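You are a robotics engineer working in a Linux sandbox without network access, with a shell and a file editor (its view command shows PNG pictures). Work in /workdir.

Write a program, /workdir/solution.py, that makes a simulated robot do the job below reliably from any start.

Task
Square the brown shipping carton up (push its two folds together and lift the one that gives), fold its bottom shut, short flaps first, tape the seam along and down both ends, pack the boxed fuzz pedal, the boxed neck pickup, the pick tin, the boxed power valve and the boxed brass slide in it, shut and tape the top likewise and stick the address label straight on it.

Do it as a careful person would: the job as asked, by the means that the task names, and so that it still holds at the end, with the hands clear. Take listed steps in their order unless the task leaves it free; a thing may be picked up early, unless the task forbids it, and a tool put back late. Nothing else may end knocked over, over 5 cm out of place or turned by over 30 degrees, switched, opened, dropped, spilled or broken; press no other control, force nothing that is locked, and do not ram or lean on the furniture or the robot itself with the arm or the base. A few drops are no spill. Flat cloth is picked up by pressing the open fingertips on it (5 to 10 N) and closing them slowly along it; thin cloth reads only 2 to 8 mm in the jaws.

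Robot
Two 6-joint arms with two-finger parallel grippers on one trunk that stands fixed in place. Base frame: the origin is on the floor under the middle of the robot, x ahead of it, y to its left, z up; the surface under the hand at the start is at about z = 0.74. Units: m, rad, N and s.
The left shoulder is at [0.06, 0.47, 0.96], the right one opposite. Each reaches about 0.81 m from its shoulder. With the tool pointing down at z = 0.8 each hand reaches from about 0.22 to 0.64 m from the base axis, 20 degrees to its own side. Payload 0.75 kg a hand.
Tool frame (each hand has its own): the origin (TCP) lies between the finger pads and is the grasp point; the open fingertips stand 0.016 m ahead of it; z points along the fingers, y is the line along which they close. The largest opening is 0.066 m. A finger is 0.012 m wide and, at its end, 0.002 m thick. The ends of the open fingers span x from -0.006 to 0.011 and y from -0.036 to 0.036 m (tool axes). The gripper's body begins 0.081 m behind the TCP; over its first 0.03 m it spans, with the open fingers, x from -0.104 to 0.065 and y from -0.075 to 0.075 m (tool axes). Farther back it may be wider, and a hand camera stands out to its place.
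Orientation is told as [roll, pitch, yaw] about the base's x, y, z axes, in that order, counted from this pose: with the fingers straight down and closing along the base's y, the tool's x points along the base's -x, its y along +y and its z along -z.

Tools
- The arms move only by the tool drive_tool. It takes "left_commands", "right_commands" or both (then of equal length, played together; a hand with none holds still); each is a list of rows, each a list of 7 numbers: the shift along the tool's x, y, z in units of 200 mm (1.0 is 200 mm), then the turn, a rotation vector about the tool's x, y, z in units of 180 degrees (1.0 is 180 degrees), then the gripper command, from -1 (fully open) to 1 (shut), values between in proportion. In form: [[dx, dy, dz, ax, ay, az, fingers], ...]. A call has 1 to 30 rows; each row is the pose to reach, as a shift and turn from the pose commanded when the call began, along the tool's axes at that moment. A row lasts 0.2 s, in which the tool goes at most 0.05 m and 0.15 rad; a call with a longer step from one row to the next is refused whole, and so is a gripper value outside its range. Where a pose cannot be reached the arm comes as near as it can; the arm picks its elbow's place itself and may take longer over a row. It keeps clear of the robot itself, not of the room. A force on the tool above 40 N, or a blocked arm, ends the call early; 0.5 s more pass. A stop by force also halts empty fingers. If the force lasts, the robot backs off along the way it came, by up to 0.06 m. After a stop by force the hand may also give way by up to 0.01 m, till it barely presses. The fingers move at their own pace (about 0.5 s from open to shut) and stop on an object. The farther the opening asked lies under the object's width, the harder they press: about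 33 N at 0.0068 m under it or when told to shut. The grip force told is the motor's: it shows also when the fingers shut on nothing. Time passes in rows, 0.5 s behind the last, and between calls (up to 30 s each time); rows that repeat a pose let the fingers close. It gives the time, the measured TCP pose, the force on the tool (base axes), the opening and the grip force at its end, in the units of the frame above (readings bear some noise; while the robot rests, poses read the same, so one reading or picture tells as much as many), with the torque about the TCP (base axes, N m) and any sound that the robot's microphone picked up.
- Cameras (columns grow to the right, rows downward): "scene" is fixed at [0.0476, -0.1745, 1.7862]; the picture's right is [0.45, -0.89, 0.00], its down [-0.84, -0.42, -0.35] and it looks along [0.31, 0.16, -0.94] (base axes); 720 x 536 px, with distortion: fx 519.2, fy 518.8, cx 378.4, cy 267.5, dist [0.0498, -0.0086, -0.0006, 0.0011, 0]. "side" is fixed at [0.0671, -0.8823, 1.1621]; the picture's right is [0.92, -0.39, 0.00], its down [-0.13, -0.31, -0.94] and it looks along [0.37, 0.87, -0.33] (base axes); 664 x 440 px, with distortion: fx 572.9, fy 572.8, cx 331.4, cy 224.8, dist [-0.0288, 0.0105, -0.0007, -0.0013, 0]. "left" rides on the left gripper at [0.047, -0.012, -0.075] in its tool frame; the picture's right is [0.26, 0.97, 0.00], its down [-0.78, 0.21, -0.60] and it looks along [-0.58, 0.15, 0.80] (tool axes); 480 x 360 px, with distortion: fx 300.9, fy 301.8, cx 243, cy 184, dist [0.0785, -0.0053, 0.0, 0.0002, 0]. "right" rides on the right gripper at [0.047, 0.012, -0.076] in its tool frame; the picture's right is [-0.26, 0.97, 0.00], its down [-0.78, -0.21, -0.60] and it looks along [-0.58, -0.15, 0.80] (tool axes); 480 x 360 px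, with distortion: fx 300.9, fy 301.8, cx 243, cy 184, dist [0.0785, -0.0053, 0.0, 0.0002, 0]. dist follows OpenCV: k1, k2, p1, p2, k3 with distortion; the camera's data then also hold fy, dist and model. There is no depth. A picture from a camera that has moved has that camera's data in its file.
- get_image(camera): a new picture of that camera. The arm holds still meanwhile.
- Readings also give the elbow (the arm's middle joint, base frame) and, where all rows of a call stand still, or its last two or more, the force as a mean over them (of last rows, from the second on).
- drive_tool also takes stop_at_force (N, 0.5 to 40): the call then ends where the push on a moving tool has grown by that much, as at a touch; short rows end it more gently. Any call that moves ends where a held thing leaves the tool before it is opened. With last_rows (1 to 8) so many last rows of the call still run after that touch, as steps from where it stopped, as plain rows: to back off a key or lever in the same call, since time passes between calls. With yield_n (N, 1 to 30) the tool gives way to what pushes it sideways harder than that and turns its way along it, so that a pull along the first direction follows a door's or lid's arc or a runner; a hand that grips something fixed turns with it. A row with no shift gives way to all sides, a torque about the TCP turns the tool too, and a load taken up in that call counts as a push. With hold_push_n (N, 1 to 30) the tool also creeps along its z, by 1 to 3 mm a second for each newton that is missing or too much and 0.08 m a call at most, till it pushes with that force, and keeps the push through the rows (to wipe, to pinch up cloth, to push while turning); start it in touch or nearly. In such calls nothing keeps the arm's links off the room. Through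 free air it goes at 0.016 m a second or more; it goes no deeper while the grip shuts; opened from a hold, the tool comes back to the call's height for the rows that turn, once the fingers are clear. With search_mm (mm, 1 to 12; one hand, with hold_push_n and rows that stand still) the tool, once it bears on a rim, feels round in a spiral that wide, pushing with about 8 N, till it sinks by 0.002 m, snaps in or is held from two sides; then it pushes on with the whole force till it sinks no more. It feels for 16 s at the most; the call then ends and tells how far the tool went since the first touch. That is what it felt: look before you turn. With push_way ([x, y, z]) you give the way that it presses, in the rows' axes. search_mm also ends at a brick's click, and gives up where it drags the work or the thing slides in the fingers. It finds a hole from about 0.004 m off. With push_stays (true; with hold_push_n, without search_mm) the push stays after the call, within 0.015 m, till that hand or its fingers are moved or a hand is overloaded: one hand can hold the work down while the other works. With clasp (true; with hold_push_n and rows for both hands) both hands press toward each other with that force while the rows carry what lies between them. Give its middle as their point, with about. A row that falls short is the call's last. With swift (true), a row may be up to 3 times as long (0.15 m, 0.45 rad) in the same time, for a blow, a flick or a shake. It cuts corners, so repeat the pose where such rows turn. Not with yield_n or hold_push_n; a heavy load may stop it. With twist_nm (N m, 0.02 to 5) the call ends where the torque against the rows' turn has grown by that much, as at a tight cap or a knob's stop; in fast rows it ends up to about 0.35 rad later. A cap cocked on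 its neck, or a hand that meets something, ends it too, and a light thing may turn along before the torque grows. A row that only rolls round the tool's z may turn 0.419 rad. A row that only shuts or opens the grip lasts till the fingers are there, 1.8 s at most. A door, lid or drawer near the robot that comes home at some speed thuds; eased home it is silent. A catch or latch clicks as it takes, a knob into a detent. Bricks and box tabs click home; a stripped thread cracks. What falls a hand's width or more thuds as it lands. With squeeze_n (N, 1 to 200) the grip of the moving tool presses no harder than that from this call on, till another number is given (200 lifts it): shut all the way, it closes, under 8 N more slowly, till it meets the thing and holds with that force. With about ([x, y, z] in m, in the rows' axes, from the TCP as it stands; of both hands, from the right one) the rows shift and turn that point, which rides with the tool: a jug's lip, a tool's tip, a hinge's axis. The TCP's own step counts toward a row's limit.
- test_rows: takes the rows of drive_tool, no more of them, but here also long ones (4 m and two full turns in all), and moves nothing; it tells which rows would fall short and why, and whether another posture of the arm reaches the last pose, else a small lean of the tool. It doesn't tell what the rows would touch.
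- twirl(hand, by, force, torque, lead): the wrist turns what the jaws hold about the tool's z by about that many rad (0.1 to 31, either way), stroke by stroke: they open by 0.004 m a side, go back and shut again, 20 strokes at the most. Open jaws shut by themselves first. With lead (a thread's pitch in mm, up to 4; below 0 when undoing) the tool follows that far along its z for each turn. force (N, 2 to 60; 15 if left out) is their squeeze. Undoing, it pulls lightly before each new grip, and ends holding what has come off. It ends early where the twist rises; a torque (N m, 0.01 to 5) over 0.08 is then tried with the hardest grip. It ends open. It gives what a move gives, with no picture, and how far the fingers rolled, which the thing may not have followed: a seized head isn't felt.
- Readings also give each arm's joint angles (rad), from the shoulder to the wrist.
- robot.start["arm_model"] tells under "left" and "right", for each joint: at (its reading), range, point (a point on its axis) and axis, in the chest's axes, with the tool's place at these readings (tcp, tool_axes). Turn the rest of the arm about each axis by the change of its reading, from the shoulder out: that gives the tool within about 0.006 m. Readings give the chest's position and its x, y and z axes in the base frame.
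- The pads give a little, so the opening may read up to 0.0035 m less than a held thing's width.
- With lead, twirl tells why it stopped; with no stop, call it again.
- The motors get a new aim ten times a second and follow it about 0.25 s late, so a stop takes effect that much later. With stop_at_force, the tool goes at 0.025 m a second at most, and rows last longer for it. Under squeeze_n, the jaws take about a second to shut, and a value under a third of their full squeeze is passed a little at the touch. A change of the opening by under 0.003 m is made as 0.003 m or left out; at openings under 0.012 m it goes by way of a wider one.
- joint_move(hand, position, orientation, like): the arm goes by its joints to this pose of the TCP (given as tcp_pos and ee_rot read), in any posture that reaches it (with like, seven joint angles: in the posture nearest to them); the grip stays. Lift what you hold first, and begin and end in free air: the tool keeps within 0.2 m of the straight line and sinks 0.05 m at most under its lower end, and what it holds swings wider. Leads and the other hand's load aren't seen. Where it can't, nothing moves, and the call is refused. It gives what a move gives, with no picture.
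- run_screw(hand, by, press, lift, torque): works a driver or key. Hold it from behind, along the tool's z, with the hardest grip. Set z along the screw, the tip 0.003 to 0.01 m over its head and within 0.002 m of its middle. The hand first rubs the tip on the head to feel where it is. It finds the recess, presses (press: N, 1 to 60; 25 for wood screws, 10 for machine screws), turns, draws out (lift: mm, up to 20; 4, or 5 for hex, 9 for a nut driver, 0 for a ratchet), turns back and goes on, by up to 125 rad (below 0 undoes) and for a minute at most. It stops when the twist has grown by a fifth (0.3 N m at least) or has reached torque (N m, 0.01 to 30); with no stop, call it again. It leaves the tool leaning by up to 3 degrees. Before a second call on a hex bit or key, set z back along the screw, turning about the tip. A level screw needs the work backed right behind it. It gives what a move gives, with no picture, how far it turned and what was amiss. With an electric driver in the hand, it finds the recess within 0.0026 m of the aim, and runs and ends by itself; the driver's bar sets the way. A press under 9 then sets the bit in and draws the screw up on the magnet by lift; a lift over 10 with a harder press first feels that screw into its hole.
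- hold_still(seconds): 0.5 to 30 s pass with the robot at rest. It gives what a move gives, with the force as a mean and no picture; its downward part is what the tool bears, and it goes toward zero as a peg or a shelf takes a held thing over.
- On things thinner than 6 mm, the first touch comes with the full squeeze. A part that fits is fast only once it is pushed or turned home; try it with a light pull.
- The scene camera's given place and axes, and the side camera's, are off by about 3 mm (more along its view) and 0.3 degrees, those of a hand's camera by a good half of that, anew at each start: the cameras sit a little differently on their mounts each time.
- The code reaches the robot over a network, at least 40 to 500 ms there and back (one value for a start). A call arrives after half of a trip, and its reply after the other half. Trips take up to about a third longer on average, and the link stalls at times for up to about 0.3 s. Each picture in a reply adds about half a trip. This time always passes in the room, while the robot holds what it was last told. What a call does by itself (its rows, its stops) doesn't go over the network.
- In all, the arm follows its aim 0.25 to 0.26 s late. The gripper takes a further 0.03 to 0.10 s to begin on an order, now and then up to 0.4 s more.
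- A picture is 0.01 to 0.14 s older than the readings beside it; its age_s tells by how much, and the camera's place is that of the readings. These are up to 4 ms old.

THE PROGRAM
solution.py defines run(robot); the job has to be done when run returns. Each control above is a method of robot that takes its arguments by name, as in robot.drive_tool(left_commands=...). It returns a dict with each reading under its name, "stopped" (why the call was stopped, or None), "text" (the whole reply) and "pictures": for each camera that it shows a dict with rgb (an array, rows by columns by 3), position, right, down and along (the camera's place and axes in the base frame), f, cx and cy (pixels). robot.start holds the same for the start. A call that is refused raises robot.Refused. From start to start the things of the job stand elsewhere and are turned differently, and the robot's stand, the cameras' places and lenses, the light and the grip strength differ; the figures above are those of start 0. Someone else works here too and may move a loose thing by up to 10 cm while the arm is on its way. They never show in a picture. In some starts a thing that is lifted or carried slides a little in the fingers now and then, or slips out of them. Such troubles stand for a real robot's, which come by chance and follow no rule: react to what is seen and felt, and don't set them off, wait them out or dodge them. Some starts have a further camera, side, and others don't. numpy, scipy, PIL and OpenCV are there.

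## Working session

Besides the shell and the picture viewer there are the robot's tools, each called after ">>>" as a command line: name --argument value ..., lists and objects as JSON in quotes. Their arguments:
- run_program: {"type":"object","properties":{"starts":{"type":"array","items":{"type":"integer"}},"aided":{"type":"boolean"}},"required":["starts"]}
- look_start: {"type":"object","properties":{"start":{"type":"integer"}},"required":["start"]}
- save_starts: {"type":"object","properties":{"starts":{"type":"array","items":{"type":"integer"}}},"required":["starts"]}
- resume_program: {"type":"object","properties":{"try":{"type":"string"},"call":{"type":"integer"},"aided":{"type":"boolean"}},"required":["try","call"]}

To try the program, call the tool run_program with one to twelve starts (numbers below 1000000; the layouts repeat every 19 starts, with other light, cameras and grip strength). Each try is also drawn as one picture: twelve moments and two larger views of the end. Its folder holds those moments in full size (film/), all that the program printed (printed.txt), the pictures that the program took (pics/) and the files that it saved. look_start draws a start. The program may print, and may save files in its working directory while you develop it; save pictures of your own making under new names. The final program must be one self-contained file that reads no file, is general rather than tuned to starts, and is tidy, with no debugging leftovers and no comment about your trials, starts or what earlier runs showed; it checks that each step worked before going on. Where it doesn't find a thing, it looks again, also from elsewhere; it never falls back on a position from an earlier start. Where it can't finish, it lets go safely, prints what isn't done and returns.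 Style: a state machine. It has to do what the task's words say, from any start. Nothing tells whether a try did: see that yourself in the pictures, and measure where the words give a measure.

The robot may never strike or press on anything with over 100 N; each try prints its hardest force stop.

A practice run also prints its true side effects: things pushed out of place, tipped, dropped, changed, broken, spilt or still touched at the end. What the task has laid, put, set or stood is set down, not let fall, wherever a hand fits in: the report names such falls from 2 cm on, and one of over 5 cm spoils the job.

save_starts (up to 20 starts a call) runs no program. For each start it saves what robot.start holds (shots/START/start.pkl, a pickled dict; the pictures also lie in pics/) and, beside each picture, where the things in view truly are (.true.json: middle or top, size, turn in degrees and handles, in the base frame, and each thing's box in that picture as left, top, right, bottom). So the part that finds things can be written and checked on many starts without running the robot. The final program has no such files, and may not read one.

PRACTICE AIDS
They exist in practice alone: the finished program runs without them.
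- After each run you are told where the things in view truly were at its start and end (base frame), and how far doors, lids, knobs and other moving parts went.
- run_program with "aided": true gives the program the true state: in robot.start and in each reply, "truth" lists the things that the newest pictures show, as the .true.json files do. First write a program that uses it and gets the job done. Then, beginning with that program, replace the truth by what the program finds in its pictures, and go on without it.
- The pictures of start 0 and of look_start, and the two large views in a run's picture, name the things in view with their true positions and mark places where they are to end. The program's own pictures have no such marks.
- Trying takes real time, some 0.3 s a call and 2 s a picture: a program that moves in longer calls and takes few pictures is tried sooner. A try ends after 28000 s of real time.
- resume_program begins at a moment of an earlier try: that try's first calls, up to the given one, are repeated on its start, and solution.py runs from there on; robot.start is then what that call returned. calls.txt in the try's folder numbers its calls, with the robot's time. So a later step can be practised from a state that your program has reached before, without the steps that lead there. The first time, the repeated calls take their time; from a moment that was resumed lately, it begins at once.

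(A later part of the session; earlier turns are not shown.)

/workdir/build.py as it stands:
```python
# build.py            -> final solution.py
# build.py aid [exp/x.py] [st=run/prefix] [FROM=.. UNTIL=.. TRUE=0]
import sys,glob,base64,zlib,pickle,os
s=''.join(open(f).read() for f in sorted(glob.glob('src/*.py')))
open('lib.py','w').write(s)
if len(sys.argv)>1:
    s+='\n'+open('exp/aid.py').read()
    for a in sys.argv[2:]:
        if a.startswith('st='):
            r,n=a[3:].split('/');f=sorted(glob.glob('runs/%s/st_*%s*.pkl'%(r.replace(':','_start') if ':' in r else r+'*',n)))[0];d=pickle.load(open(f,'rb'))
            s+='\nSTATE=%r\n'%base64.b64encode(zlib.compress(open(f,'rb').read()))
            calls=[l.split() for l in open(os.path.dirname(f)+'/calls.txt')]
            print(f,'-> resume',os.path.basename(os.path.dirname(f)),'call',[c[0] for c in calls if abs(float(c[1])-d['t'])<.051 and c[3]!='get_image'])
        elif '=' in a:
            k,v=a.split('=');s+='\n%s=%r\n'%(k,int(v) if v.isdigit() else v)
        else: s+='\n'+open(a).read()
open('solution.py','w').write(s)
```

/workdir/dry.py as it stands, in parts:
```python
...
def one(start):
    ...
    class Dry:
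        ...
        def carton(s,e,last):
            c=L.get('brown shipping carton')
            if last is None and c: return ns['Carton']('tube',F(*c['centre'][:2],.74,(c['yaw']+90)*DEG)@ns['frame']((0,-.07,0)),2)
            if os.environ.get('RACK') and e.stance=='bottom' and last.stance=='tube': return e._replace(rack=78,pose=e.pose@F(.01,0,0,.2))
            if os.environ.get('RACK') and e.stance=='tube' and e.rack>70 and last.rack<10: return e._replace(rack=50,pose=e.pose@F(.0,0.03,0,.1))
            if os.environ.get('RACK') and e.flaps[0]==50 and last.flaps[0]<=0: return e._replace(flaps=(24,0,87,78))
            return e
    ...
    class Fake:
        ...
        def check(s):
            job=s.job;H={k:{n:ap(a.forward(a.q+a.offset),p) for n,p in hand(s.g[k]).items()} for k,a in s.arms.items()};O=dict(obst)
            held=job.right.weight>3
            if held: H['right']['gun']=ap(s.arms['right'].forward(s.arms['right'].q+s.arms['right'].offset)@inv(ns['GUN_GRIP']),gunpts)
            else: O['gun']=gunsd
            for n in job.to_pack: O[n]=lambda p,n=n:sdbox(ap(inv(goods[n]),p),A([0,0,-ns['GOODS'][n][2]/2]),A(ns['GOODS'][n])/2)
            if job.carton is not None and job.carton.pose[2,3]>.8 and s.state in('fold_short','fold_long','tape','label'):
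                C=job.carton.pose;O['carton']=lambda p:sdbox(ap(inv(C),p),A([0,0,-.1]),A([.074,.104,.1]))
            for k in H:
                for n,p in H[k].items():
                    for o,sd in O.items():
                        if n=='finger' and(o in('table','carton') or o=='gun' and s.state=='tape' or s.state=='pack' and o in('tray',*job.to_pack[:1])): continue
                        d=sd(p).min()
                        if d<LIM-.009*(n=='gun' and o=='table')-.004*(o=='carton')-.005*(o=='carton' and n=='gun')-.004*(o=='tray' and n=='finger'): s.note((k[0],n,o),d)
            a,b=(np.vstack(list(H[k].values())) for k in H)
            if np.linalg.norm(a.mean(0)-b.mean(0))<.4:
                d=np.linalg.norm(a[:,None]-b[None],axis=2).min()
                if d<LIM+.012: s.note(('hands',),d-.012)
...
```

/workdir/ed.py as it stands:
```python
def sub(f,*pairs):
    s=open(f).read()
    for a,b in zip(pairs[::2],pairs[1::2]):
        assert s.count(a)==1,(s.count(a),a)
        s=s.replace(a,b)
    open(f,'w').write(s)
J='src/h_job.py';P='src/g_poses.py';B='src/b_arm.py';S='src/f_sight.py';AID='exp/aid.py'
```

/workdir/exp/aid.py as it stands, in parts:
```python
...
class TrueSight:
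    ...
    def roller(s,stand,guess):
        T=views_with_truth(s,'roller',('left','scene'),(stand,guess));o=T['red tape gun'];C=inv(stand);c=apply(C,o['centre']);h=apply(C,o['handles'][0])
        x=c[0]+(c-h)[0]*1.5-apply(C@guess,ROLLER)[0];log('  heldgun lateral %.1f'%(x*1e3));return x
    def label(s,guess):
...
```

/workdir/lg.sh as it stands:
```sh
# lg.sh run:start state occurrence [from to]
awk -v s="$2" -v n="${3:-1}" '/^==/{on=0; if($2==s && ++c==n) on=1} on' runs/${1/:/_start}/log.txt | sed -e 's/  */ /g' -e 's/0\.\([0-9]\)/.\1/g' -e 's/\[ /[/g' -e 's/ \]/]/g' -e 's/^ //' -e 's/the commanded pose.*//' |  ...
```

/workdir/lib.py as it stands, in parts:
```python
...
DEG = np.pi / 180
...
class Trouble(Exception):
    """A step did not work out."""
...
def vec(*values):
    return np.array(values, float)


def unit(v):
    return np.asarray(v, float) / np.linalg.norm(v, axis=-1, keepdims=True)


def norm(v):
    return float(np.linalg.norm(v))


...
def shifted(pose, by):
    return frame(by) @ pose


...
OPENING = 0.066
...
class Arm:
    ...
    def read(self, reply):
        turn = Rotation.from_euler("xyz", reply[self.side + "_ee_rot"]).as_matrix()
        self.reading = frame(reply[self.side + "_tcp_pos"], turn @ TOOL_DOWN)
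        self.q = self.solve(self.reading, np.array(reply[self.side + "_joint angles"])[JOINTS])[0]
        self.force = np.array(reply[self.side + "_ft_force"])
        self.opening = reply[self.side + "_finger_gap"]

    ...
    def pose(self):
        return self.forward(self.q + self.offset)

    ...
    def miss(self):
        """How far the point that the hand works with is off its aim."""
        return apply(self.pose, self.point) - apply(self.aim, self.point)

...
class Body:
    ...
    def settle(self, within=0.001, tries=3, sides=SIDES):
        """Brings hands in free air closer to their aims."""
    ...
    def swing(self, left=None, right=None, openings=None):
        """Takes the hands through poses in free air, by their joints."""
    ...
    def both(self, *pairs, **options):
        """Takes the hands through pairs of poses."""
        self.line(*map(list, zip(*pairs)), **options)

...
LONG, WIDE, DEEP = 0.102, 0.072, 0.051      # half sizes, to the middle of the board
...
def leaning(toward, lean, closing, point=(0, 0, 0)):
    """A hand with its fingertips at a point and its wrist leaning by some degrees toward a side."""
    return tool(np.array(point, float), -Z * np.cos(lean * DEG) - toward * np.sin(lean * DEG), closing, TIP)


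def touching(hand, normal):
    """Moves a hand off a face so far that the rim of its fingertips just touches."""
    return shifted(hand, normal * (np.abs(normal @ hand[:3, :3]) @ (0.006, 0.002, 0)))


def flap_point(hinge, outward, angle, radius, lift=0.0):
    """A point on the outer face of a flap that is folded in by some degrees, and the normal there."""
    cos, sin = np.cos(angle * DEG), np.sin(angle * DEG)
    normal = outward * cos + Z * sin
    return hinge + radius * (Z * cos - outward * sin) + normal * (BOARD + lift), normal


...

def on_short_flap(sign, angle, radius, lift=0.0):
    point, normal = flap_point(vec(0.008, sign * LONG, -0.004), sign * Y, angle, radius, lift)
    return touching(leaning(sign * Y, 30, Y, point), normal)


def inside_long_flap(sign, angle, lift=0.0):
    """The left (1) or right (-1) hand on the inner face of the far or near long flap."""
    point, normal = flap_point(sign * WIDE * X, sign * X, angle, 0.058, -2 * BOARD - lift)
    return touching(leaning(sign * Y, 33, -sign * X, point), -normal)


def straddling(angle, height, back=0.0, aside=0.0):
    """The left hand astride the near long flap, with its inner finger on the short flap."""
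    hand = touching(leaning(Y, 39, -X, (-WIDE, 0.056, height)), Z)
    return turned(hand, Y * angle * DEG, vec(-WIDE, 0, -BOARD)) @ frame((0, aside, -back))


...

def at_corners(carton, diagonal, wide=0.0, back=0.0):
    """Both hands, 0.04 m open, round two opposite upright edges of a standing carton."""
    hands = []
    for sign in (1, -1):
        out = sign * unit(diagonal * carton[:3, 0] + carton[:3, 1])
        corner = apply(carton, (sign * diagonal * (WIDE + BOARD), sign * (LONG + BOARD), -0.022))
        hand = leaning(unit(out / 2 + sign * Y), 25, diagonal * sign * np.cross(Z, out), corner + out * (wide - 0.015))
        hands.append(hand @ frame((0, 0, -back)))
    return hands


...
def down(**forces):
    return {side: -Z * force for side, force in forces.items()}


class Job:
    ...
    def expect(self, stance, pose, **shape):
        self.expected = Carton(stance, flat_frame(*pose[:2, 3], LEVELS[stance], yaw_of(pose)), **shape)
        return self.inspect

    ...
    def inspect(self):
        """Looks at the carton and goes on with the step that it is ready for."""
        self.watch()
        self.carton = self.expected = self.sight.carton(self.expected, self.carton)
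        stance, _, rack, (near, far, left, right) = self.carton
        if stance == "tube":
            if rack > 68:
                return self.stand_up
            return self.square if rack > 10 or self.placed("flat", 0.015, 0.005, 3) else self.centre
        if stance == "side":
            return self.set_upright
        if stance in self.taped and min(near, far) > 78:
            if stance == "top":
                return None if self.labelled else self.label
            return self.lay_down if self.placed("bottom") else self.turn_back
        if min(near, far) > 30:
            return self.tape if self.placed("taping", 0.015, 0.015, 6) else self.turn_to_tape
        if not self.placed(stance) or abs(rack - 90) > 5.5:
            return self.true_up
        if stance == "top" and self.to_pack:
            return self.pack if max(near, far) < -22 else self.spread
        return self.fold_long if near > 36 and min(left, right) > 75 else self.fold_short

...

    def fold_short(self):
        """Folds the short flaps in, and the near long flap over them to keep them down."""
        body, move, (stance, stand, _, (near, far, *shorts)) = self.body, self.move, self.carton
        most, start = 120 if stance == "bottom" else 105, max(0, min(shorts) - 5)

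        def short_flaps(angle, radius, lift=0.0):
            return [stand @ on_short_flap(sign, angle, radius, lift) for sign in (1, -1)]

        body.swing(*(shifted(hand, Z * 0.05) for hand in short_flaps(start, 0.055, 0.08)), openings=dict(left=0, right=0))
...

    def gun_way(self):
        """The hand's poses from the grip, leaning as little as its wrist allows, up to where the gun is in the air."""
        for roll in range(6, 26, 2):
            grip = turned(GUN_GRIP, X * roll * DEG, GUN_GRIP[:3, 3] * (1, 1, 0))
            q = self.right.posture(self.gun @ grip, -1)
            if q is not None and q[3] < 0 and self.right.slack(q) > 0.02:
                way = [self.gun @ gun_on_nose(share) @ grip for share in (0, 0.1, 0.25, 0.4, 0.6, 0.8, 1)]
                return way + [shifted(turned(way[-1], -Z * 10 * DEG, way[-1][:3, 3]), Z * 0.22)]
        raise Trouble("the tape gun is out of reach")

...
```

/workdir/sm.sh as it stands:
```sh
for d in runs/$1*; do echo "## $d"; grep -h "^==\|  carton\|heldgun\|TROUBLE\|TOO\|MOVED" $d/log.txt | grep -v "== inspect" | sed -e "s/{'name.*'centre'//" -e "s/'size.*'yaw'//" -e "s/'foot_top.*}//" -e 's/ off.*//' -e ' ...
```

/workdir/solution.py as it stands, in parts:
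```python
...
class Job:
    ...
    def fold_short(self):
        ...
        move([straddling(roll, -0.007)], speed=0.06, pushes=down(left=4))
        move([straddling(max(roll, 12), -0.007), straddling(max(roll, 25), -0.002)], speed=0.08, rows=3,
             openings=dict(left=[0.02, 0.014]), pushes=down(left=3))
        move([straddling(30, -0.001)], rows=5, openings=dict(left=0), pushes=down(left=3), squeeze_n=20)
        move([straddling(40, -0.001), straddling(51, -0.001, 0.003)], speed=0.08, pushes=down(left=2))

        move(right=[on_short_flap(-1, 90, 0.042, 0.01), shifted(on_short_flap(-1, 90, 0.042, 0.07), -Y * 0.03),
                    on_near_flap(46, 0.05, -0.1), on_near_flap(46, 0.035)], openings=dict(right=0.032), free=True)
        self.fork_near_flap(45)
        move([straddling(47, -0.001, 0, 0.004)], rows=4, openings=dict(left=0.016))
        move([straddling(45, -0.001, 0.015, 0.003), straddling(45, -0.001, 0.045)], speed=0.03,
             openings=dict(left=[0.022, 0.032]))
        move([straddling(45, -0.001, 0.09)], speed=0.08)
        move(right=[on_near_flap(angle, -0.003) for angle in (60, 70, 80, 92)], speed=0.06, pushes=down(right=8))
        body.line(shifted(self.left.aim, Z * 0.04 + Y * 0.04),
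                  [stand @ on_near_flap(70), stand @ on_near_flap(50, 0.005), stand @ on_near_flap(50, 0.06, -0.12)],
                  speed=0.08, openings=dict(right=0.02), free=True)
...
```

```bash
cd /workdir; bash sm.sh 090 | sed -e 's/stopped in row [0-9]* //g' -e 's/the force on the tool passed its limit at//g' -e 's/(the readings are from after the stop); the commanded pose is now the measured one//g' -e 's/heldgun lateral/L/g' -e 's/approached as far as the arm can//g' -e 's/  */ /g' | cut -c1-2300
```

```text
## runs/090_start19
|survey: tube [.32 .008] -7 2 |centre: tube [.33 .016] -1 2 |square:TROUBLE the does not open [('square', 874)]|recover: tube [.328 .016] -1 2 |square: tube [ .321 -.014] -5 78 |stand_up: bottom [.375 .005] -2 89 |fold_short: bottom [.367 .007] -6 88 [45 0 88 85.]|fold_long: bottom [ .363 -0 ] -11 88 [53 45 88 88.]|turn_to_tape: bottom [.38 .001] 67 87 [53 45 89 88.]|tape: L 9.1 L 5.3 bottom [ .381 -0 ] 69 87 [90 90 90 90.]|turn_back: bottom [.381 .003] 6 87 [90 90 90 90.]|lay_down: side [.379 .006] 1 87 |set_upright: top [.338 .067] 2 93 [1 1 0 1.]|spread: top [.335 .063] 2 93 [-30 -35 0 1.]|pack: top [.325 .058] -4 93 [-30 -35 0 1.]|pack: top [.321 .056] -6 93 [-30 -35 0 1.]|pack: top [.326 .056] -7 93 [-30 -35 0 1.]|pack: top [.323 .056] -7 93 [-30 -35 0 1.]|pack: top [.326 .055] -7 93 [-30 -35 0 1.]|fold_short: top [.357 .072] -2 92 [ 15 -35 71 86.]|true_up: top [.332 .053] -3 92 [ 14 -26 70 86.]|fold_short: top [.316 .076] 2 92 [ 44 -26 84 88.]|fold_long: top [.315 .073] 1 92 [52 44 88 88.]|turn_to_tape: top [.381 .001] 64 92 [52 44 88 88.]|tape: L 13.6 L 1.6 top [.381 .001] 64 92 [90 90 90 90.]|label:TROUBLE (right hand): 42 N [('label', 1254), ('line', 361)]|recover: top [.381 .001] 64 92 [90 90 90 90.]|label:TROUBLE (right hand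): 47 N [('label', 1253), ('settle', 327)]|recover: top [.381 .001] 64 92 [90 90 90 90.]|label:TROUBLE the right hand cannot reach along its way [('label', 1273), ('line', 359)]
## runs/090_start22
|survey: tube [.383 .011] 9 2 |centre: tube [.348 .014] 0 2 |square: tube [ .345 -.025] 1 78 |stand_up: bottom [.374 .003] 0 88 |fold_short: bottom [.37 .004] -3 87 [45 -0 88 84.]|fold_long: bottom [.368 0 ] -7 88 [53 44 89 88.]|turn_to_tape: bottom [.386 .001] 65 87 [52 44 89 88.]|tape: L 16.3 L 1.8 bottom [.389 0 ] 68 87 [90 90 90 90.]|turn_back: bottom [.387 .001] 6 87 [90 90 90 90.]|lay_down: side [.387 .005] 2 87 |set_upright: top [.344 .064] 1 93 [-0 1 0 1.]|spread: top [.343 .061] 1 93 [-27 -35 0 1.]|pack: top [.34 .06] -1 93 [-27 -34 0 1.]|pack: top [.338 .059] -1 93 [-27 -34 0 1.]|pack: top [.347 .06 ] -3 93 [-27 -34 0 1.]|pack: top [.347 .06 ] -3 93 [-27 -34 0 1.]|pack: top [.353 .059] -3 93 [-27 -35 0 1.]|fold_short: top [.361 .066] -7 92 [ 44 -34 84 88.]|true_up: top [.337 .056] -4 92 [ 43 -26 84 88.]|fold_long: top [.337 .054] -4 92 [52 43 88 88.]|turn_to_tape: top [.387 0 ] 64 92 [52 43 88 88.]|tape: L 13.4 L 7.6 top [.387 0 ] 64 92 [90 90 90 90.]|label:TROUBLE (right hand): 42 N [('label', 1253), ('settle', 327)]|recover: top [.387 0 ] 64 92 [90 90 90 90.]|label:TROUBLE (right hand): 40 N [('label', 1253), ('settle', 327)]|recover: top [.387 0 ] 64 92 [90 90 90 90.]|label:TROUBLE (right hand): 43 N [('label', 1253), ('settle', 327)]|recover: top [.387 0 ] 64 92 [90 90 90 90.]|label:TROUBLE (right hand): 47 N [('label', 1253), ('settle', 327)]
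## runs/090_start26
|survey: tube [ .429 -.05 ] 0 2 |centre: tube [ .348 -.032] 1 2 |square: tube [ .347 -.019] 0 2 |centre: tube [ .345 -.03 ] 0 2 |square: tube [ .346 -.06 ] 1 78 |stand_up: bottom [.365 .005] 1 89 |fold_short: bottom [.361 .038] 9 88 [36 -1 87 83.]|true_up: bottom [.376 .005] 1 88 [35 -1 87 83.]|fold_short: bottom [.376 .026] -1 91 [46 -1 85 88.]|true_up: bottom [.377 .003] 1 91 [44 -1 85 87.]|fold_long: bottom [ .368 -.006] -6 90 [51 44 87 87.]|turn_to_tape: bottom [.378 .001] 65 90 [51 43 87 86.]|tape: L 7.1 L 9.4 bottom [.38 0 ] 66 89 [90 90 90 90.]|turn_back: bottom [.378 .003] 4 89 [90 90 90 90.]|lay_down: side [.478 .004] 0 89 |set_upright:TROUBLE left hand out of reach, [('inspect', 766), ('watch', 743)]|recover:TROUBLE left hand out of reach, [('inspect', 766), ('watch', 743)]|recover: top [.33 .046] 1 91 [ 0 1 0 -0.]|spread: top [.326 .041] 1 91 [-32 -33 0 -0.]|pack: top [.321 .038] -1 91 [-32 -33 0 -0.]|pack: top [.319 .038] -3 91 [-32 -33 0 -0.]|pack:TROUBLE (left hand): the held thing left the tool; the commanded pose is now the measured one [('pack', 1218), ('line', 361)]|recover:|return_good: top [.319 .038] -3 91 [-32 -33 0 -0.]|pack: top [.323 .038] -3 91 [-32 -32 0 -0.]|pack: top [.321 .039] -4 91 [-32 -32 0 -0.]|pack: top [.322 .039] -4 91 [-32 -32 0 -0.]|fold_short: top [.345 .134] -10 91 [ 23 -32 81 84.]|true_up: top [.329 .041] -4 91 [ 23 -30 81 84.]|fold_short: top [.324 .081] -1 91 [ 41 -30 85 86.]|true_up: top [.33 .036] -4 91 [ 40 -28 85 86.]|fold_long: top [.33 .035] -4 91 [52 43 87 87.]|turn_to_tape: top [.38 .002] 63 91 [52 43 87 87.]|tape: L 7.2 L 7.6 top [.381 .002] 63 91 [90 90 90 90.]|label: top [.382 .001] 63 91 [90 90 90 90.]
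## runs/090_start29
|survey: tube [.417 .025] -1 2 |centre: tube [.351 .065] 0 2 |square: tube [.35 .041] 0 78 |stand_up: bottom [.379 .002] -3 89 |fold_short: bottom [ .386 -.003] -6 88 [43 -0 88 84.]|fold_long: bottom [ .385 -.007] -9 87 [53 45 89 88.]|turn_to_tape: bottom [ .385 -.004] 65 87 [53 45 89 88.]|tape:TROUBLE the tape gun's handle is not in the grip [('tape', 1101), ('take_gun', 1065)]|recover: bottom [.358 .002] 58 87 [53 53 89 89.]|turn_to_tape: bottom [ .383 -.004] 66 87 [53 53 89 89.]|tape: L 5.9 L 7.7 bottom [ .383 -.006] 67 87 [90 90 90 90.]|turn_back: bottom [ .385 -.002] 4 87 [90 90 90 90.]|lay_down:TROUBLE left hand out of reach, [('inspect', 766), ('watch', 743)]|recover: side [ .382 -0 ] 0 87 |set_upright: top [.341 .061] 0 93 [0 1 2 0.]|spread: top [.341 .059] -1 93 [-30 -36 2 0.]|pack: top [.338 .056] -3 93 [-30 -36 2 0.]|pack: top [.337 .056] -3 93 [-30 -36 2 0.]|pack: top [.349 .057] -5 93 [-30 -36 1 0.]|pack: top [.349 .057] -5 93 [-30 -36 1 0.]|pack:TROUBLE the tin is not in the grip [('pack', 1216)]|recover: top [.349 .057] -5 93 [-30 -36 1 0.]|pack: top [.354 .057] -6 93 [-30 -36 1 0.]|fold_short: top [.399 .081] -1 92 [ 8 -36 55 86.]|true_up: top [.333 .051] -3 92 [ 8 -22 55 86.]|fold_short: top [.341 .049] -8 92 [ 43 -22 84 88.]|fold_long: top [.338 .046] -10 92 [52 44 88 89.]|turn_to_tape: top [ .387 -.004] 62 92 [52 44 88 89.]|tape: L 7.4 L 12.2 top [ .388 -.005] 62 92 [90 90 90 90.]|label:TROUBLE the right hand cannot reach along its way [('label', 1273), ('line', 359)]
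## runs/090_start31
|survey: tube [ .33 -.062] 15 2 |centre: tube [ .331 -.039] 1 2 |centre: tube [ .329 -.037] 0 2 |square: tube [ .319 -.065] -7 79 |stand_up: bottom [ .376 -0 ] -2 90 |fold_short: bottom [ .37 -.006] -8 89 [46 0 87 85.]|fold_long: bottom [ .366 -.011] -13 88 [53 46 88 88.]|turn_to_tape: bottom [ .38 -.006] 65 88 [52 45 88 88.]|tape: L -.8 L 11.7 bottom [ .384 -.007] 69 88 [90 90 90 90.]|turn_back: bottom [ .379 -.003] 3 88 [90 90 90 90.]|lay_down:TROUBLE right hand out of reach, [('inspect', 766), ('watch', 743)]|recover:TROUBLE right hand out of reach, [('inspect', 766), ('watch', 743)]|recover: side [ .373 -.004] 0 88 |set_upright:TROUBLE right hand out of reach, [('set_upright', 934), ('tip_over', 904)]|recover: side [ .373 -.004] 0 88 |set_upright: top [.328 .039] -1 92 [1 1 0 0.]|spread: top [.327 .035] -3 92 [-35 -38 0 0.]|pack: top [.319 .03 ] -7 92 [-35 -37 0 0.]|pack: top [.317 .029] -8 92 [-35 -37 0 0.]|pack: top [.325 .029] -9 92 [-35 -37 0 0.]|pack: top [.323 .029] -10 92 [-35 -37 0 0.]|true_up: top [.326 .045] -10 92 [-34 -30 0 0.]|true_up: top [.327 .043] -10 92 [-32 -28 0 0.]|true_up: top [.324 .044] -11 92 [-31 -25 0 0.]|true_up: top [.327 .044] -10 92 [-26 -21 0 1.]|true_up: top [.326 .044] -7 92 [-17 -16 0 1.]|spread: top [.326 .044] -7 92 [-38 -40 0 1.]|pack: top [.33 .043] -7 92 [-37 -40 0 1.]|fold_short:TROUBLE (right hand): 40 N [('fold_short', 1005), ('move', 968)]
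## runs/090_start33
|survey: tube [.406 .005] 23 2 |centre: tube [.354 .01 ] 3 2 |centre: tube [.344 .015] 1 2 |square: tube [ .343 -.004] 0 78 |stand_up: bottom [.367 .003] -2 88 |fold_short: bottom [ .351 -.003] -5 87 [45 -0 88 84.]|true_up: bottom [ .37 -.004] 0 87 [44 0 88 84.]|fold_long: bottom [ .356 -.012] -5 87 [53 44 89 88.]|turn_to_tape: bottom [ .373 -.003] 64 87 [52 44 89 88.]|tape: L 2.1 L 6.0 bottom [ .374 -.005] 66 87 [90 90 90 90.]|turn_back: bottom [ .372 -.002] 6 87 [90 90 90 90.]|lay_down: side [.375 .001] -1 87 |set_upright: top [.326 .062] 0 93 [ 0 1 0 -0.]|spread: top [.319 .057] -1 93 [-33 -34 0 -0.]|pack: top [.31 .054] -3 93 [-33 -33 0 -0.]|true_up: top [.321 .064] -9 93 [-22 -31 0 -0.]|pack: top [.314 .061] -12 93 [-31 -31 0 -0.]|true_up: top [.321 .066] -10 93 [-25 -30 0 -0.]|true_up: top [.323 .06 ] -8 93 [-15 -30 0 -0.]|spread: top [.322 .06 ] -8 93 [-35 -35 0 -0.]|pack: top [.323 .059] -8 93 [-35 -35 0 -0.]|pack: top [.314 .062] -8 93 [-35 -35 0 -0.]|true_up: top [.319 .064] -10 93 [-26 -33 0 -0.]TOO OFTEN true_up
## runs/090_start34
|survey: tube [ .303 -.049] 28 2 |centre: tube [ .322 -.035] 2 2 |square: tube [ .318 -.068] 1 78 |stand_up: bottom [.373 .003] -1 90 |fold_short: bottom [.377 .001] -3 87 [43 -0 88 83.]|fold_long: bottom [ .372 -.003] -7 88 [52 45 89 88.]|turn_to_tape: bottom [.379 .001] 66 87 [52 44 89 88.]|tape: L 12.4 L .4TROUBLE the tape does not take [('tape', 1164), ('lay', 1142)]|recover:|return_gun: bottom [.378 .003] 67 87 [90 90 90 90.]|tape: L 16.8 L .2 bottom [.381 0 ] 68 87 [90 90 90 90.]|turn_back: bottom [.378 .002] 4 87 [90 90 90 90.]|lay_down: side [.381 .006] 0 87 |set_upright: top [.338 .047] 0 93 [ 1 1 0 -0.]|spread: top [.335 .043] 0 93 [-30 -33 0 -0.]|pack: top [.328 .039] -4 93 [-30 -33 0 -0.]|pack: top [.322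 .04 ] -5 93 [-30 -33 0 -0.]|pack: top [.328 .04 ] -6 93 [-30 -33 0 -0.]|pack:TROUBLE (left hand): 47 N [('pack', 1212), ('line', 361)]|recover: top [.328 .04 ] -6 93 [-30 -33 1 -0.]|pack:TROUBLE (left hand): 45 N [('pack', 1212), ('line', 361)]|recover: top [.328 .04 ] -6 93 [-30 -33 1 -0.]|pack: top [.327 .038] -7 93 [-30 -33 1 -0.]|pack: top [.329 .038] -7 93 [-30 -33 1 -0.]|fold_short: top [.319 .065] -1 93 [ 44 -33 84 88.]|true_up: top [.329 .037] -6 93 [ 43 -26 83 88.]|fold_long: top [.329 .036] -6 93 [53 44 88 89.]|turn_to_tape: top [.383 0 ] 63 93 [53 44 88 89.]|tape: L 18.9 L 8.4 top [ .383 -.001] 63 93 [90 90 90 90.]|label: top [ .383 -.001] 63 93 [90 90 90 90.]
## runs/090_start37
|survey: tube [.41 .108] 0 2 |centre: tube [.354 .116] 0 2 |square: tube [.351 .079] 0 78 |stand_up: bottom [.377 .047] -1 89 |fold_short: bottom [.387 .038] -3 88 [44 1 88 84.]|fold_long: bottom [.381 .03 ] -7 87 [53 45 89 88.]|turn_to_tape: bottom [.389 .041] 66 87 [53 45 89 88.]|tape: L 7.1 L 8.5 bottom [.387 .04 ] 68 87 [90 90 90 90.]|turn_back: bottom [.389 .045] 4 87 [90 90 90 90.]|lay_down: side [.388 .046] 1 87 |set_upright: top [.344 .059] -3 93 [0 1 2 1.]|spread: top [.344 .055] -3 93 [-28 -36 2 1.]|pack:TROUBLE (left hand): 47 N [('pack', 1214), ('fingers', 401)]|recover: top [.344 .055] -3 93 [-28 -36 2 1.]|pack:TROUBLE (left hand): 43 N [('pack', 1213), ('settle', 327)]|recover: top [.344 .055] -3 93 [-28 -36 2 1.]|pack: top [.344 .056] -4 93 [-28 -36 2 1.]|pack: top [.343 .053] -4 93 [-28 -35 2 -1.]|pack:TROUBLE (left hand): 41 N [('pack', 1213), ('settle', 327)]|recover: top [.343 .053] -4 93 [-28 -35 2 -1.]|pack:TROUBLE (left hand): 44 N [('pack', 1213), ('settle', 327)]
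```

```bash
cd /workdir && bash lg.sh 090:37 pack 1 | cut -c1-130; bash lg.sh 090:34 pack 4 | cut -c1-130;  bash lg.sh 090:19 pack 4 | cut -c1-170; bash lg.sh 090:22 pack 5 | cut -c1-170; bash lg.sh 090:26 pack 3 | cut -c1-170;  bash lg.sh 090:29 pack 5 | cut -c1-170
```

```text
== 495.9
311 pack:1208 | l[.433 .44 .861] e[1 -4 1] F[1 -1 1] g.0659 
313 pack:1210 | l[.433 .459 .799] e[1 -3 -1] F[2 0 2] g.0619 
314 pack:1211 | l[.432 .462 .798] e[0 0 -2] F[4 0 -1] g.0619 
315 pack:1211 | l[.431 .462 .799] e[-1 0 -1] F[4 1 -2] g.0619 
316 pack:1211 | l[.431 .462 .8] e[-1 0 0] F[0 0 -4] g.0619 
317 pack:1212 | l[.434 .461 .772] e[2 -1 12] F[-6 1 26] g.0631 
318 pack:1213 | l[.435 .461 .771] e[3 -1 11] F[-10 0 38] g.0636 
319 pack:1213 | l[.435 .461 .773] e[3 -1 13] F[-4 -1 13] g.0625 
320 pack:1213 | l[.436 .461 .772] e[4 -1 12] F[-7 -2 26] g.0629 
321 pack:1214 | l[.435 .461 .773] e[3 -1 13] F[-1 0 7] g.0650 stopped in row 3 (left hand): the force on the tool passed its limit
TROUBLE in row 3 (left hand): the force on the tool passed its limit at 47 N (the readings are from after the stop); 
@ rightT=1 | [.416, .055, .792] -93.0 90
== 736.7
466 pack:1208 | l[.377 .207 .865] e[0 -1 0] F[-3 3 0] g.0658 
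468 pack:1210 | l[.398 .203 .815] e[3 -6 9] F[-5 2 9] g.0530 
469 pack:1211 | l[.398 .203 .815] e[3 -6 9] F[-1 0 18] g.0530 
470 pack:1211 | l[.4 .202 .815] e[5 -7 9] F[0 -3 22] g.0530 
471 pack:1211 | l[.398 .203 .815] e[3 -6 9] F[-1 -1 29] g.0530 
472 pack:1212 | l[.403 .194 .813] e[8 -15 47] F[-3 1 4] g.0530 stopped in row 3 (left hand): the force on the tool passed its limi
TROUBLE in row 3 (left hand): the force on the tool passed its limit at 47 N (the readings are from after the stop); 
@ backB=90 backW=93 frontB=90 frontT=-33 leftB=90 leftT=8 leftW=87 | [.401, .036, .792] -96.0 88
== 624.6
401 pack:1208 | l[.375 .254 .865] e[-2 -3 0] F[-4 2 -1] g.0659 
403 pack:1210 | l[.395 .259 .808] e[0 0 2] F[-5 1 0] g.0540 
404 pack:1211 | l[.397 .259 .807] e[2 0 1] F[0 0 1] g.0540 
405 pack:1211 | l[.395 .259 .806] e[0 0 0] F[1 -1 0] g.0540 
406 pack:1212 | l[.395 .257 .766] e[0 -2 0] F[1 0 1] g.0540 
407 pack:1213 | l[.396 .259 .765] e[1 0 -1] F[1 -1 -1] g.0540 
408 pack:1214 | l[.395 .259 .765] e[0 0 -1] F[2 -2 0] g.0353 
409 pack:1218 | l[.394 .261 .844] e[-1 2 -2] F[-2 0 -3] g.0353 
410 pack:1222 | l[.323 .292 .944] e[6 196 -7] F[0 0 1] g.0079 thud stopped in row 13 (left hand): the held thing left the tool; 
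411 pack:1222 | l[.316 .097 .949] e[-1 1 -3] F[-4 4 -1] g.0004 
412 pack:1223 | l[.305 .1 .851] e[2 0 0] F[1 0 2] g.0004 
413 pack:1224 | l[.305 .098 .803] e[2 -1 2] F[0 0 3] g.0004 
414 pack:1226 | l[.306 .099 .802] e[2 -1 1] F[2 0 5] g.0446 
415 pack:1228 | l[.318 .096 .948] e[1 0 -3] F[0 -1 -2] g.0450 
== 578.3
389 pack:1208 | l[.347 .398 .847] e[3 -4 1] F[1 1 2] g.0660 
391 pack:1210 | l[.349 .371 .79] e[-1 -1 0] F[-3 1 2] g.0660 
392 pack:1211 | l[.35 .37 .79] e[0 -2 0] F[-3 1 1] g.0660 
393 pack:1211 | l[.349 .373 .79] e[-1 1 0] F[-3 0 0] g.0660 
394 pack:1211 | l[.35 .371 .789] e[0 -1 -1] F[-1 0 0] g.0660 
395 pack:1212 | l[.349 .372 .751] e[-1 0 1] F[2 0 2] g.0660 
396 pack:1213 | l[.35 .372 .751] e[0 0 1] F[-3 1 2] g.0660 
397 pack:1214 | l[.351 .372 .75] e[1 0 0] F[-1 2 1] g.0395 
398 pack:1218 | l[.348 .372 .828] e[-2 0 -2] F[0 1 -2] g.0185 
399 pack:1222 | l[.361 .088 .93] e[-1 6 -6] F[-4 5 -2] g.0000 
400 pack:1223 | l[.379 .086 .849] e[3 2 -4] F[-4 5 0] g.0000 
401 pack:1224 | l[.378 .083 .803] e[2 -1 0] F[0 0 2] g.0000 
402 pack:1226 | l[.376 .082 .802] e[0 -2 -1] F[-1 0 6] g.0542 
403 pack:1228 | l[.362 .08 .933] e[0 -3 -2] F[4 -6 -1] g.0545 
== 669.3
462 pack:1208 | l[.512 .334 .867] e[0 -2 -7] F[-6 1 -1] g.0658 
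464 pack:1210 | l[.516 .306 .819] e[1 -1 1] F[-5 2 0] g.0658 
465 pack:1211 | l[.516 .306 .817] e[1 -1 -1] F[5 -4 -2] g.0658 
466 pack:1211 | l[.514 .306 .818] e[-1 -1 0] F[6 -3 -2] g.0658 
467 pack:1211 | l[.516 .307 .818] e[1 0 0] F[-4 1 0] g.0658 
468 pack:1212 | l[.52 .308 .789] e[5 1 11] F[-1 1 11] g.0658 
469 pack:1213 | l[.524 .309 .788] e[9 2 10] F[0 4 14] g.0661 
470 pack:1213 | l[.524 .309 .788] e[9 2 10] F[4 2 16] g.0661 
471 pack:1213 | l[.525 .309 .788] e[10 2 10] F[8 2 22] g.0661 
472 pack:1214 | l[.525 .308 .789] e[10 1 11] F[7 2 30] g.0538 
473 pack:1218 | l[.499 .302 .832] e[-16 -5 -26] F[1 1 -3] g.0420 stopped in row 3 (left hand): the held thing left the tool; 
TROUBLE in row 3 (left hand): the held thing left the tool; 
@ leftW=89 | [.391, .035, .792] -93.0 90
== 615.8
433 pack:1208 | l[.346 .449 .847] e[0 -2 2] F[-1 0 2] g.0660 
435 pack:1210 | l[.35 .423 .791] e[0 1 1] F[1 1 2] g.0660 
436 pack:1211 | l[.349 .421 .79] e[-1 -1 0] F[-3 0 2] g.0660 
437 pack:1211 | l[.352 .422 .79] e[2 0 0] F[-3 1 2] g.0660 
438 pack:1211 | l[.35 .42 .789] e[0 -2 -1] F[4 -1 -2] g.0660 
439 pack:1212 | l[.351 .422 .75] e[1 0 0] F[1 0 2] g.0660 
440 pack:1214 | l[.348 .422 .749] e[-2 0 -1] F[-2 0 2] g.0273 
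TROUBLE tin is not in the grip [('pack', 1216)]
@ leftT=1 leftW=87 | [.421, .054, .792] -95.0 90
```

```bash
cd /workdir && for a in "19 2" "29 2" "31 2" "22 2" "22 1"; do set -- $a; echo "## $a"; bash lg.sh 090:$1 fold_short $2 | grep -v ":987\|:1013\|:1012" | sed -e 's/fold_short//; s/fork_near_flap/F/; s/stopped in row.*hand)//' | awk 'f||/g\.03/{f=1;print}' | cut -c4-110; done; grep -n "" solution.py | sed -n '984,1016p' | cut -c1-130
```

```text
## 19 2
 :991 | l[.258 .119 .895] e[-3 0 -1] F[-5 2 1] g.0302 
 :992 | l[.261 .119 .841] e[-1 -1 0] F[1 -3 5] g.0299 
 :993 | l[.262 .121 .841] e[-1 1 -4] F[-4 3 0] g.0148 
 :995 | l[.265 .121 .842] e[1 2 -4] F[-4 3 1] g.0050 
 :996 | l[.268 .12 .847] e[1 -1 1] F[-6 5 7] g.0047 
 :998 | r[.293 .007 .922] e[-2 -2 -2] F[-3 -6 0] g.0320 
 F:1014 | r[.296 .01 .896] e[2 1 3] F[1 0 2] g.0320 
 F:1015 | r[.297 .007 .882] e[0 -1 -4] F[-1 -1 8] g.0130 
 F:1016 | r[.297 .008 .881] e[0 -1 -1] F[0 -2 13] g.0126 
 :1001 | l[.268 .121 .848] e[5 1 0] F[5 0 0] g.0155 
 :1002 | l[.28 .133 .864] e[-12 -11 -6] F[-3 -10 -10] g.0306 
 :1004 | l[.323 .169 .893] e[2 0 -2] F[0 0 -4] g.0328 
 :1005 | r[.307 .018 .875] e[-7 12 31] F[-10 -12 34] g.0180 
 :1006 | l[.322 .209 .933] e[1 -1 -2] F[4 -1 -3] g.0328 | r[.291 -.06 .949] e[1 1 3] F[3 5 0] g.0205 
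## 29 2
 :991 | l[.284 .12 .895] e[-5 -1 -1] F[-6 2 0] g.0300 
 :992 | l[.286 .119 .841] e[-3 -2 0] F[0 -3 4] g.0300 
 :993 | l[.288 .121 .842] e[-2 1 -3] F[-5 2 1] g.0138 
 :995 | l[.29 .121 .842] e[-1 1 -4] F[-4 2 1] g.0039 
 :996 | l[.296 .12 .85] e[2 -1 4] F[-7 5 10] g.0045 
 :998 | r[.324 .007 .924] e[0 -3 -1] F[-3 -4 0] g.0321 
 F:1014 | r[.325 .009 .894] e[2 -1 1] F[0 0 2] g.0321 
 F:1015 | r[.327 .009 .885] e[1 -1 -1] F[-2 -2 5] g.0123 : the held thing left the tool; 
 F:1015 | r[.326 .009 .885] e[1 -1 -1] F[-2 -2 7] g.0120 
 F:1016 | r[.326 .01 .884] e[1 0 -1] F[-1 -3 15] g.0120 
 :1001 | l[.294 .121 .851] e[5 1 3] F[7 -5 -5] g.0162 
 :1002 | l[.315 .141 .868] e[-4 -4 -2] F[0 -4 -9] g.0309 
 :1004 | l[.347 .169 .9] e[0 -2 5] F[-1 -1 0] g.0333 : the held thing left the tool; 
 :1004 | l[.345 .171 .895] e[-2 0 0] F[0 0 4] g.0333 
 :1005 | r[.332 .02 .854] e[-11 12 10] F[-2 0 5] g.0147 
 :1006 | l[.345 .211 .933] e[-1 0 -2] F[5 -2 -2] g.0333 | r[.315 -.051 .964] e[-5 9 18] F[3 5 0] g.0195 
## 31 2
 :991 | l[.26 .107 .894] e[-5 0 -1] F[-4 2 0] g.0304 
 :992 | l[.263 .106 .84] e[-2 -1 -1] F[-1 -1 5] g.0301 
 :993 | l[.264 .108 .842] e[-3 1 -4] F[-4 1 0] g.0145 
 :995 | l[.267 .108 .843] e[-1 1 -4] F[-5 4 2] g.0053 
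 :996 | l[.273 .107 .853] e[2 -1 6] F[-7 6 14] g.0039 
 :998 | r[.299 -.008 .921] e[0 -3 -3] F[-3 -4 0] g.0320 
 F:1014 | r[.296 -.002 .894] e[-2 1 1] F[1 0 3] g.0320 
 F:1015 | r[.3 -.003 .891] e[-1 2 5] F[-1 -3 3] g.0131 : the held thing left the tool; 
 F:1015 | r[.301 -.002 .889] e[0 2 3] F[-3 -5 13] g.0131 
 F:1016 | r[.3 -.002 .889] e[-1 2 0] F[1 2 5] g.0131 
 :1001 | l[.271 .106 .853] e[5 0 5] F[6 -2 -4] g.0168 
 :1002 | l[.295 .129 .878] e[-2 -3 8] F[-1 1 -2] g.0320 
 :1004 | l[.324 .155 .903] e[-1 -2 8] F[0 0 -2] g.0320 
 :1005 | r[.313 .006 .88] e[-5 12 37] F[-2 -3 6] g.0184 : the force on the tool passed its limit at 40 N (t
UBLE in row 5 (right hand): the force on the tool passed its limit at 40 N (the readings are from after the
ackB=90 backT=46 backW=92 frontT=-40 leftT=85 leftW=88 rightB=90 rightT=88 rightW=88 | [.417, .045, .792] -
eed 2273, 'right': 1468, 'scene': 615} [.802 -.152 -.502 -3.076 .841 .806] [.681 -.538 .235 -.716 -2.026 -1
## 22 2
 :989 | l[.261 .119 .889] e[2 -1 0] F[0 0 1] g.0300 
 :989 | l[.259 .12 .888] e[-1 0 0] F[3 -4 -2] g.0300 
 :991 | l[.281 .12 .894] e[-3 0 -2] F[-6 2 -1] g.0302 
 :992 | l[.282 .119 .841] e[-2 0 0] F[0 -2 6] g.0302 
 :993 | l[.281 .119 .842] e[-5 0 -3] F[-6 3 3] g.0135 
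 :995 | l[.284 .12 .843] e[-3 1 -4] F[-5 2 1] g.0032 
 :996 | l[.286 .12 .844] e[-4 -1 -2] F[-6 2 2] g.0035 
 :998 | r[.326 .009 .922] e[0 -2 -2] F[-3 -5 0] g.0320 
 F:1014 | r[.325 .012 .895] e[1 1 2] F[0 0 2] g.0320 
 F:1015 | r[.326 .008 .879] e[-1 -2 -7] F[-2 -2 6] g.0145 
 F:1016 | r[.327 .009 .876] e[0 -1 -2] F[-1 -2 13] g.0130 
 F:1016 | r[.327 .009 .876] e[0 -1 0] F[-2 -3 16] g.0127 
 :1001 | l[.285 .121 .847] e[0 2 -1] F[4 -1 -2] g.0155 
 :1002 | l[.308 .141 .866] e[-6 -4 -4] F[-1 0 -3] g.0323 
 :1004 | l[.339 .173 .894] e[-1 1 -1] F[0 -1 -3] g.0323 
 :1005 | r[.347 .009 .843] e[2 -1 -1] F[-1 -2 4] g.0135 : the held thing left the tool; 
 :1005 | r[.346 .009 .843] e[2 -1 -1] F[4 6 6] g.0132 
 :1006 | l[.335 .213 .929] e[-5 0 -6] F[4 -2 -2] g.0323 | r[.324 -.06 .945] e[-1 0 -2] F[2 5 0] g.0203 
## 22 1
:989 | l[.304 .059 .961] e[2 0 0] F[-1 1 -1] g.0300 
 :989 | l[.304 .058 .962] e[1 -1 1] F[4 -4 0] g.0300 
 :989 | l[.302 .058 .962] e[0 -1 1] F[4 -3 -1] g.0300 
 :992 | l[.301 .058 .907] e[-1 -1 -2] F[1 -2 4] g.0300 
 :993 | l[.301 .06 .908] e[-2 1 -5] F[-4 3 0] g.0130 
 :995 | l[.303 .06 .91] e[-1 1 -4] F[-3 3 0] g.0063 
 :996 | l[.307 .059 .914] e[0 -2 0] F[-5 2 4] g.0055 
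 :998 | r[.349 -.048 .991] e[0 -1 -1] F[-2 -4 -2] g.0320 
 F:1014 | r[.348 -.047 .961] e[0 0 0] F[0 1 2] g.0320 
 F:1015 | r[.348 -.047 .947] e[-3 0 -7] F[0 1 6] g.0145 
 F:1016 | r[.35 -.047 .944] e[-1 0 -2] F[0 1 10] g.0145 
 F:1016 | r[.35 -.047 .944] e[0 1 0] F[0 0 12] g.0145 
 :1001 | l[.306 .06 .914] e[3 1 -3] F[6 -2 -3] g.0160 
 :1002 | l[.328 .086 .937] e[-2 -1 -1] F[-1 0 -3] g.0323 
 :1004 | l[.354 .115 .961] e[-1 -1 -2] F[0 0 -3] g.0323 
 :1005 | r[.369 -.048 .911] e[1 -1 -1] F[-2 -3 13] g.0140 
 :1006 | l[.354 .154 1.003] e[0 -1 0] F[6 -2 0] g.0323 | r[.351 -.117 1.014] e[-1 0 0] F[3 3 1] g.0200 
984:             [on_short_flap(-1, most - 12, 0.042)], speed=0.12, pushes=down(right=3))
985:
986:        aside, roll = max(0, FLAP * np.sin(-near * DEG) - 0.007), np.clip(near, 0, 30)
987:        move([shifted(on_short_flap(1, 55, 0.05, 0.02), Y * 0.06), shifted(straddling(roll, 0.05, 0, aside), Y * 0.07),
988:              straddling(roll, 0.045 - aside / 6, 0, aside)], openings=dict(left=0.03), free=True)
989:        body.settle(sides=["left"])
990:        if aside:
991:            move([straddling(0, 0.048)], speed=0.06)
992:        move([straddling(roll, -0.007)], speed=0.06, pushes=down(left=4))
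993:        move([straddling(max(roll, 12), -0.007), straddling(max(roll, 25), -0.002)], speed=0.08, rows=3,
994:             openings=dict(left=[0.02, 0.014]), pushes=down(left=3))
995:        move([straddling(30, -0.001)], rows=5, openings=dict(left=0), pushes=down(left=3), squeeze_n=20)
996:        move([straddling(40, -0.001), straddling(51, -0.001, 0.003)], speed=0.08, pushes=down(left=2))
997:
998:        move(right=[on_short_flap(-1, 90, 0.042, 0.01), shifted(on_short_flap(-1, 90, 0.042, 0.07), -Y * 0.03),
999:                    on_near_flap(46, 0.05, -0.1), on_near_flap(46, 0.035)], openings=dict(right=0.032), free=True)
1000:        self.fork_near_flap(45)
1001:        move([straddling(47, -0.001, 0, 0.004)], rows=4, openings=dict(left=0.016))
1002:        move([straddling(45, -0.001, 0.015, 0.003), straddling(45, -0.001, 0.045)], speed=0.03,
1003:             openings=dict(left=[0.022, 0.032]))
1004:        move([straddling(45, -0.001, 0.09)], speed=0.08)
1005:        move(right=[on_near_flap(angle, -0.003) for angle in (60, 70, 80, 92)], speed=0.06, pushes=down(right=8))
1006:        body.line(shifted(self.left.aim, Z * 0.04 + Y * 0.04),
1007:                  [stand @ on_near_flap(70), stand @ on_near_flap(50, 0.005), stand @ on_near_flap(50, 0.06, -0.12)],
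1008:                  speed=0.08, openings=dict(right=0.02), free=True)
1009:        return self.expect(stance, stand, flaps=(50, far, 88, 88))
1010:
1011:    def fork_near_flap(self, angle):
1012:        """Sets the right hand's fingers down on both sides of the near flap's edge, firmly enough to hold it."""
1013:        self.body.settle(sides=["right"])
1014:        self.move(right=[on_near_flap(angle, 0.003)], speed=0.05)
1015:        self.move(right=[on_near_flap(angle + 3, -0.002)], rows=4, openings=dict(right=0.014), pushes=down(right=7))
1016:        self.body.bear(self.right, -Z * 8)
```

```bash
cd /workdir && mkdir -p old/src_090 && cp src/* old/src_090/ && python3 - <<'E'
from ed import *
import re
s=open(J).read()
a=s.index('    def fold_short(self):');b=s.index('    def gun_way(self):')
s=s[:a]+'''    def push_long_flap(self, sign, start):
        """The right hand folds the far (1) or near (-1) long flap flat, and stays on it."""
        body, move, inward = self.body, self.move, -sign * self.carton.pose[:3, 0]
        behind = on_long_flap(sign, start, 0.012)
        move(right=[shifted(behind, Z * 0.045 - Y * 0.07), shifted(behind, Z * 0.045)], free=True)
        body.settle(0.002, sides=["right"])
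        move(right=[behind], speed=0.08, free=True)
        for end, push in ((10, inward * 4), (35, inward * 5 - Z * 2), (60, inward * 3 - Z * 4), (92, -Z * 7)):
            if end > start:
                move(right=[on_long_flap(sign, angle) for angle in np.linspace(start, end, 4)], speed=0.06,
                     pushes=dict(right=push))
                start = end
            if self.right.miss[2] > 0.02:
                raise Trouble("the long flap jams")

    def fold(self):
        """Folds the short flaps in, keeps both down with the open left hand, and folds the long flaps over them."""
        body, move, (stance, stand, _, (near, far, *shorts)) = self.body, self.move, self.carton
        start = max(0, min(shorts) - 5)

        def short_flaps(angle, lift=0.0):
            return stand @ spanning(angle, lift), stand @ on_short_flap(angle * 1.08, lift)

        body.swing(*(shifted(hand, Z * 0.08) for hand in short_flaps(start, 0.03)), openings=dict(left=OPENING, right=0))
        body.both([shifted(hand, Z * 0.03) for hand in short_flaps(start, 0.015)], free=True)
        body.settle()
        body.both(short_flaps(start, 0.012), speed=0.08, free=True)
        body.both(*(short_flaps(angle) for angle in np.linspace(start, 98, 9)), speed=0.08, pushes=down(left=3, right=3))
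        move(right=[on_short_flap(80, 0.005), shifted(on_short_flap(70, 0.02), Z * 0.04 - Y * 0.05)], speed=0.08)
        self.push_long_flap(1, far)

        holding = touching(leaning(Y, 25, Y, (0.035, 0.045, 0)), Z)
        move([shifted(spanning(98), Z * 0.03), shifted(holding, Z * 0.05)], openings=dict(left=[OPENING, 0]), speed=0.1,
             free=True)
        body.settle(0.002, sides=["left"])
        move([holding], speed=0.06, pushes=down(left=9))
        move(right=[shifted(on_long_flap(1, 90), Z * 0.04), shifted(on_long_flap(1, 90), Z * 0.07 - Y * 0.09)], free=True)
        self.push_long_flap(-1, near)
        move([shifted(holding, by) for by in ((0.01, 0, 0.03), (0.03, 0, 0.06), (0, 0.1, 0.1))],
             [on_long_flap(-1, 60, 0.003), on_long_flap(-1, 40, 0.02), shifted(on_long_flap(-1, 40, 0.02), Z * 0.05 - Y * 0.09)],
             speed=0.1, free=True)
        return self.expect(stance, stand, flaps=(46, 48, 88, 88))

'''+s[b:]
s=s.replace("        return self.fold_long if near > 36 and min(left, right) > 75 else self.fold_short","        return self.fold")
open(J,'w').write(s)
s=open(P).read()
a=s.index('def on_short_flap');b=s.index('def inside_long_flap')
s=s[:a]+'''def on_short_flap(angle, lift=0.0):
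    """The right hand on the right short flap."""
    point, normal = flap_point(vec(0.02, -LONG, -0.004), -Y, angle, 0.056 - angle / 7500, lift)
    return touching(leaning(-Y, 35, X, point), normal)


def spanning(angle, lift=0.0):
    """The open left hand with one finger on the left short flap; once that is flat, the other meets the right one."""
    point, _ = flap_point(vec(-0.02, LONG, -0.004), Y, angle, np.interp(angle, (60, 98), (0.058, 0.068)), lift)
    toward = vec(-15, np.interp(angle, (0, 90), (22, 2)), 0)
    hand = leaning(unit(toward), norm(toward), Y, point + Z * 0.001)
    return shifted(hand, -hand[:3, 1] * OPENING / 2)


def on_long_flap(sign, angle, lift=0.0):
    """The right hand on the far (1) or near (-1) long flap."""
    taper = max(0, 0.012 * np.sin((18 - angle) * DEG))
    point, normal = flap_point(vec(sign * WIDE, -0.04, 0), sign * X, angle, 0.058 - max(0, angle) / 15000, lift + taper)
    return touching(leaning(-Y, 38, X, point), normal)


'''+s[b:]
a=s.index('def straddling');b=s.index('def at_corners')
s=s[:a]+s[b:]
open(P,'w').write(s)
E
sed -i "s/s.state in('fold_short','fold_long','tape','label')/s.state in('fold','tape','label')/; s/e.flaps\[0\]==50/e.flaps[0]==46/" dry.py; ls runs/090_start29/st*fold_short*; python3 build.py aid; python3 dry.py 0 2 4 17 | grep -v "square\|label\|upright\|lay_down\|stand_up" | cut -c1-300
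```

```text
runs/090_start29/st_01186_fold_short.pkl
runs/090_start29/st_06610_fold_short.pkl
runs/090_start29/st_07305_fold_short.pkl
start 0 [0.33  0.322] dry ok: 674 s, 324 calls
    fold hands -3@999
    foldT hands -3@999
start 2 [0.38  0.222] dry ok: 681 s, 326 calls
    fold hands -3@999; l-slack- 6@999
    foldT hands -3@999
start 4 [0.48  0.322] dry ok: 682 s, 325 calls
    fold r-slack- 10@971; hands -3@999; l-slack- 5@1005
    tape r-slack- 16@1027
    foldT r-slack- 6@971; hands -3@999
    tapeT r-slack- 16@1027
start 17 [0.43  0.422] dry ok: 690 s, 325 calls
    fold r-slack- 11@971; hands -3@999
    foldT hands -3@999
839 body.both(apart(0.01, -0.003), speed=0.03)
906 body.both(hands(core), speed=0.03, pushes=squeeze(core, 2))
911 body.both(hands(tipped(1), lift=-0.002), speed=0.04, pushes=squeeze(goal, 6))
971 move(right=[shifted(behind, Z * 0.045 - Y * 0.07), shifted(behind, Z * 0.045)], free=True)
999 move([shifted(spanning(98), Z * 0.03), shifted(holding, Z * 0.05)], openings=dict(left=[OP
1005 move([shifted(holding, by) for by in ((0.01, 0, 0.03), (0.03, 0, 0.06), (0, 0.1, 0.1))],
1027 body.line(right=way[0] @ frame((0, 0, -0.07)), openings=dict(right=0.04), free=True)
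1247 body.line(right=shifted(hand, Z * 0.007), rows=4, openings=dict(right=[0.016]))
```

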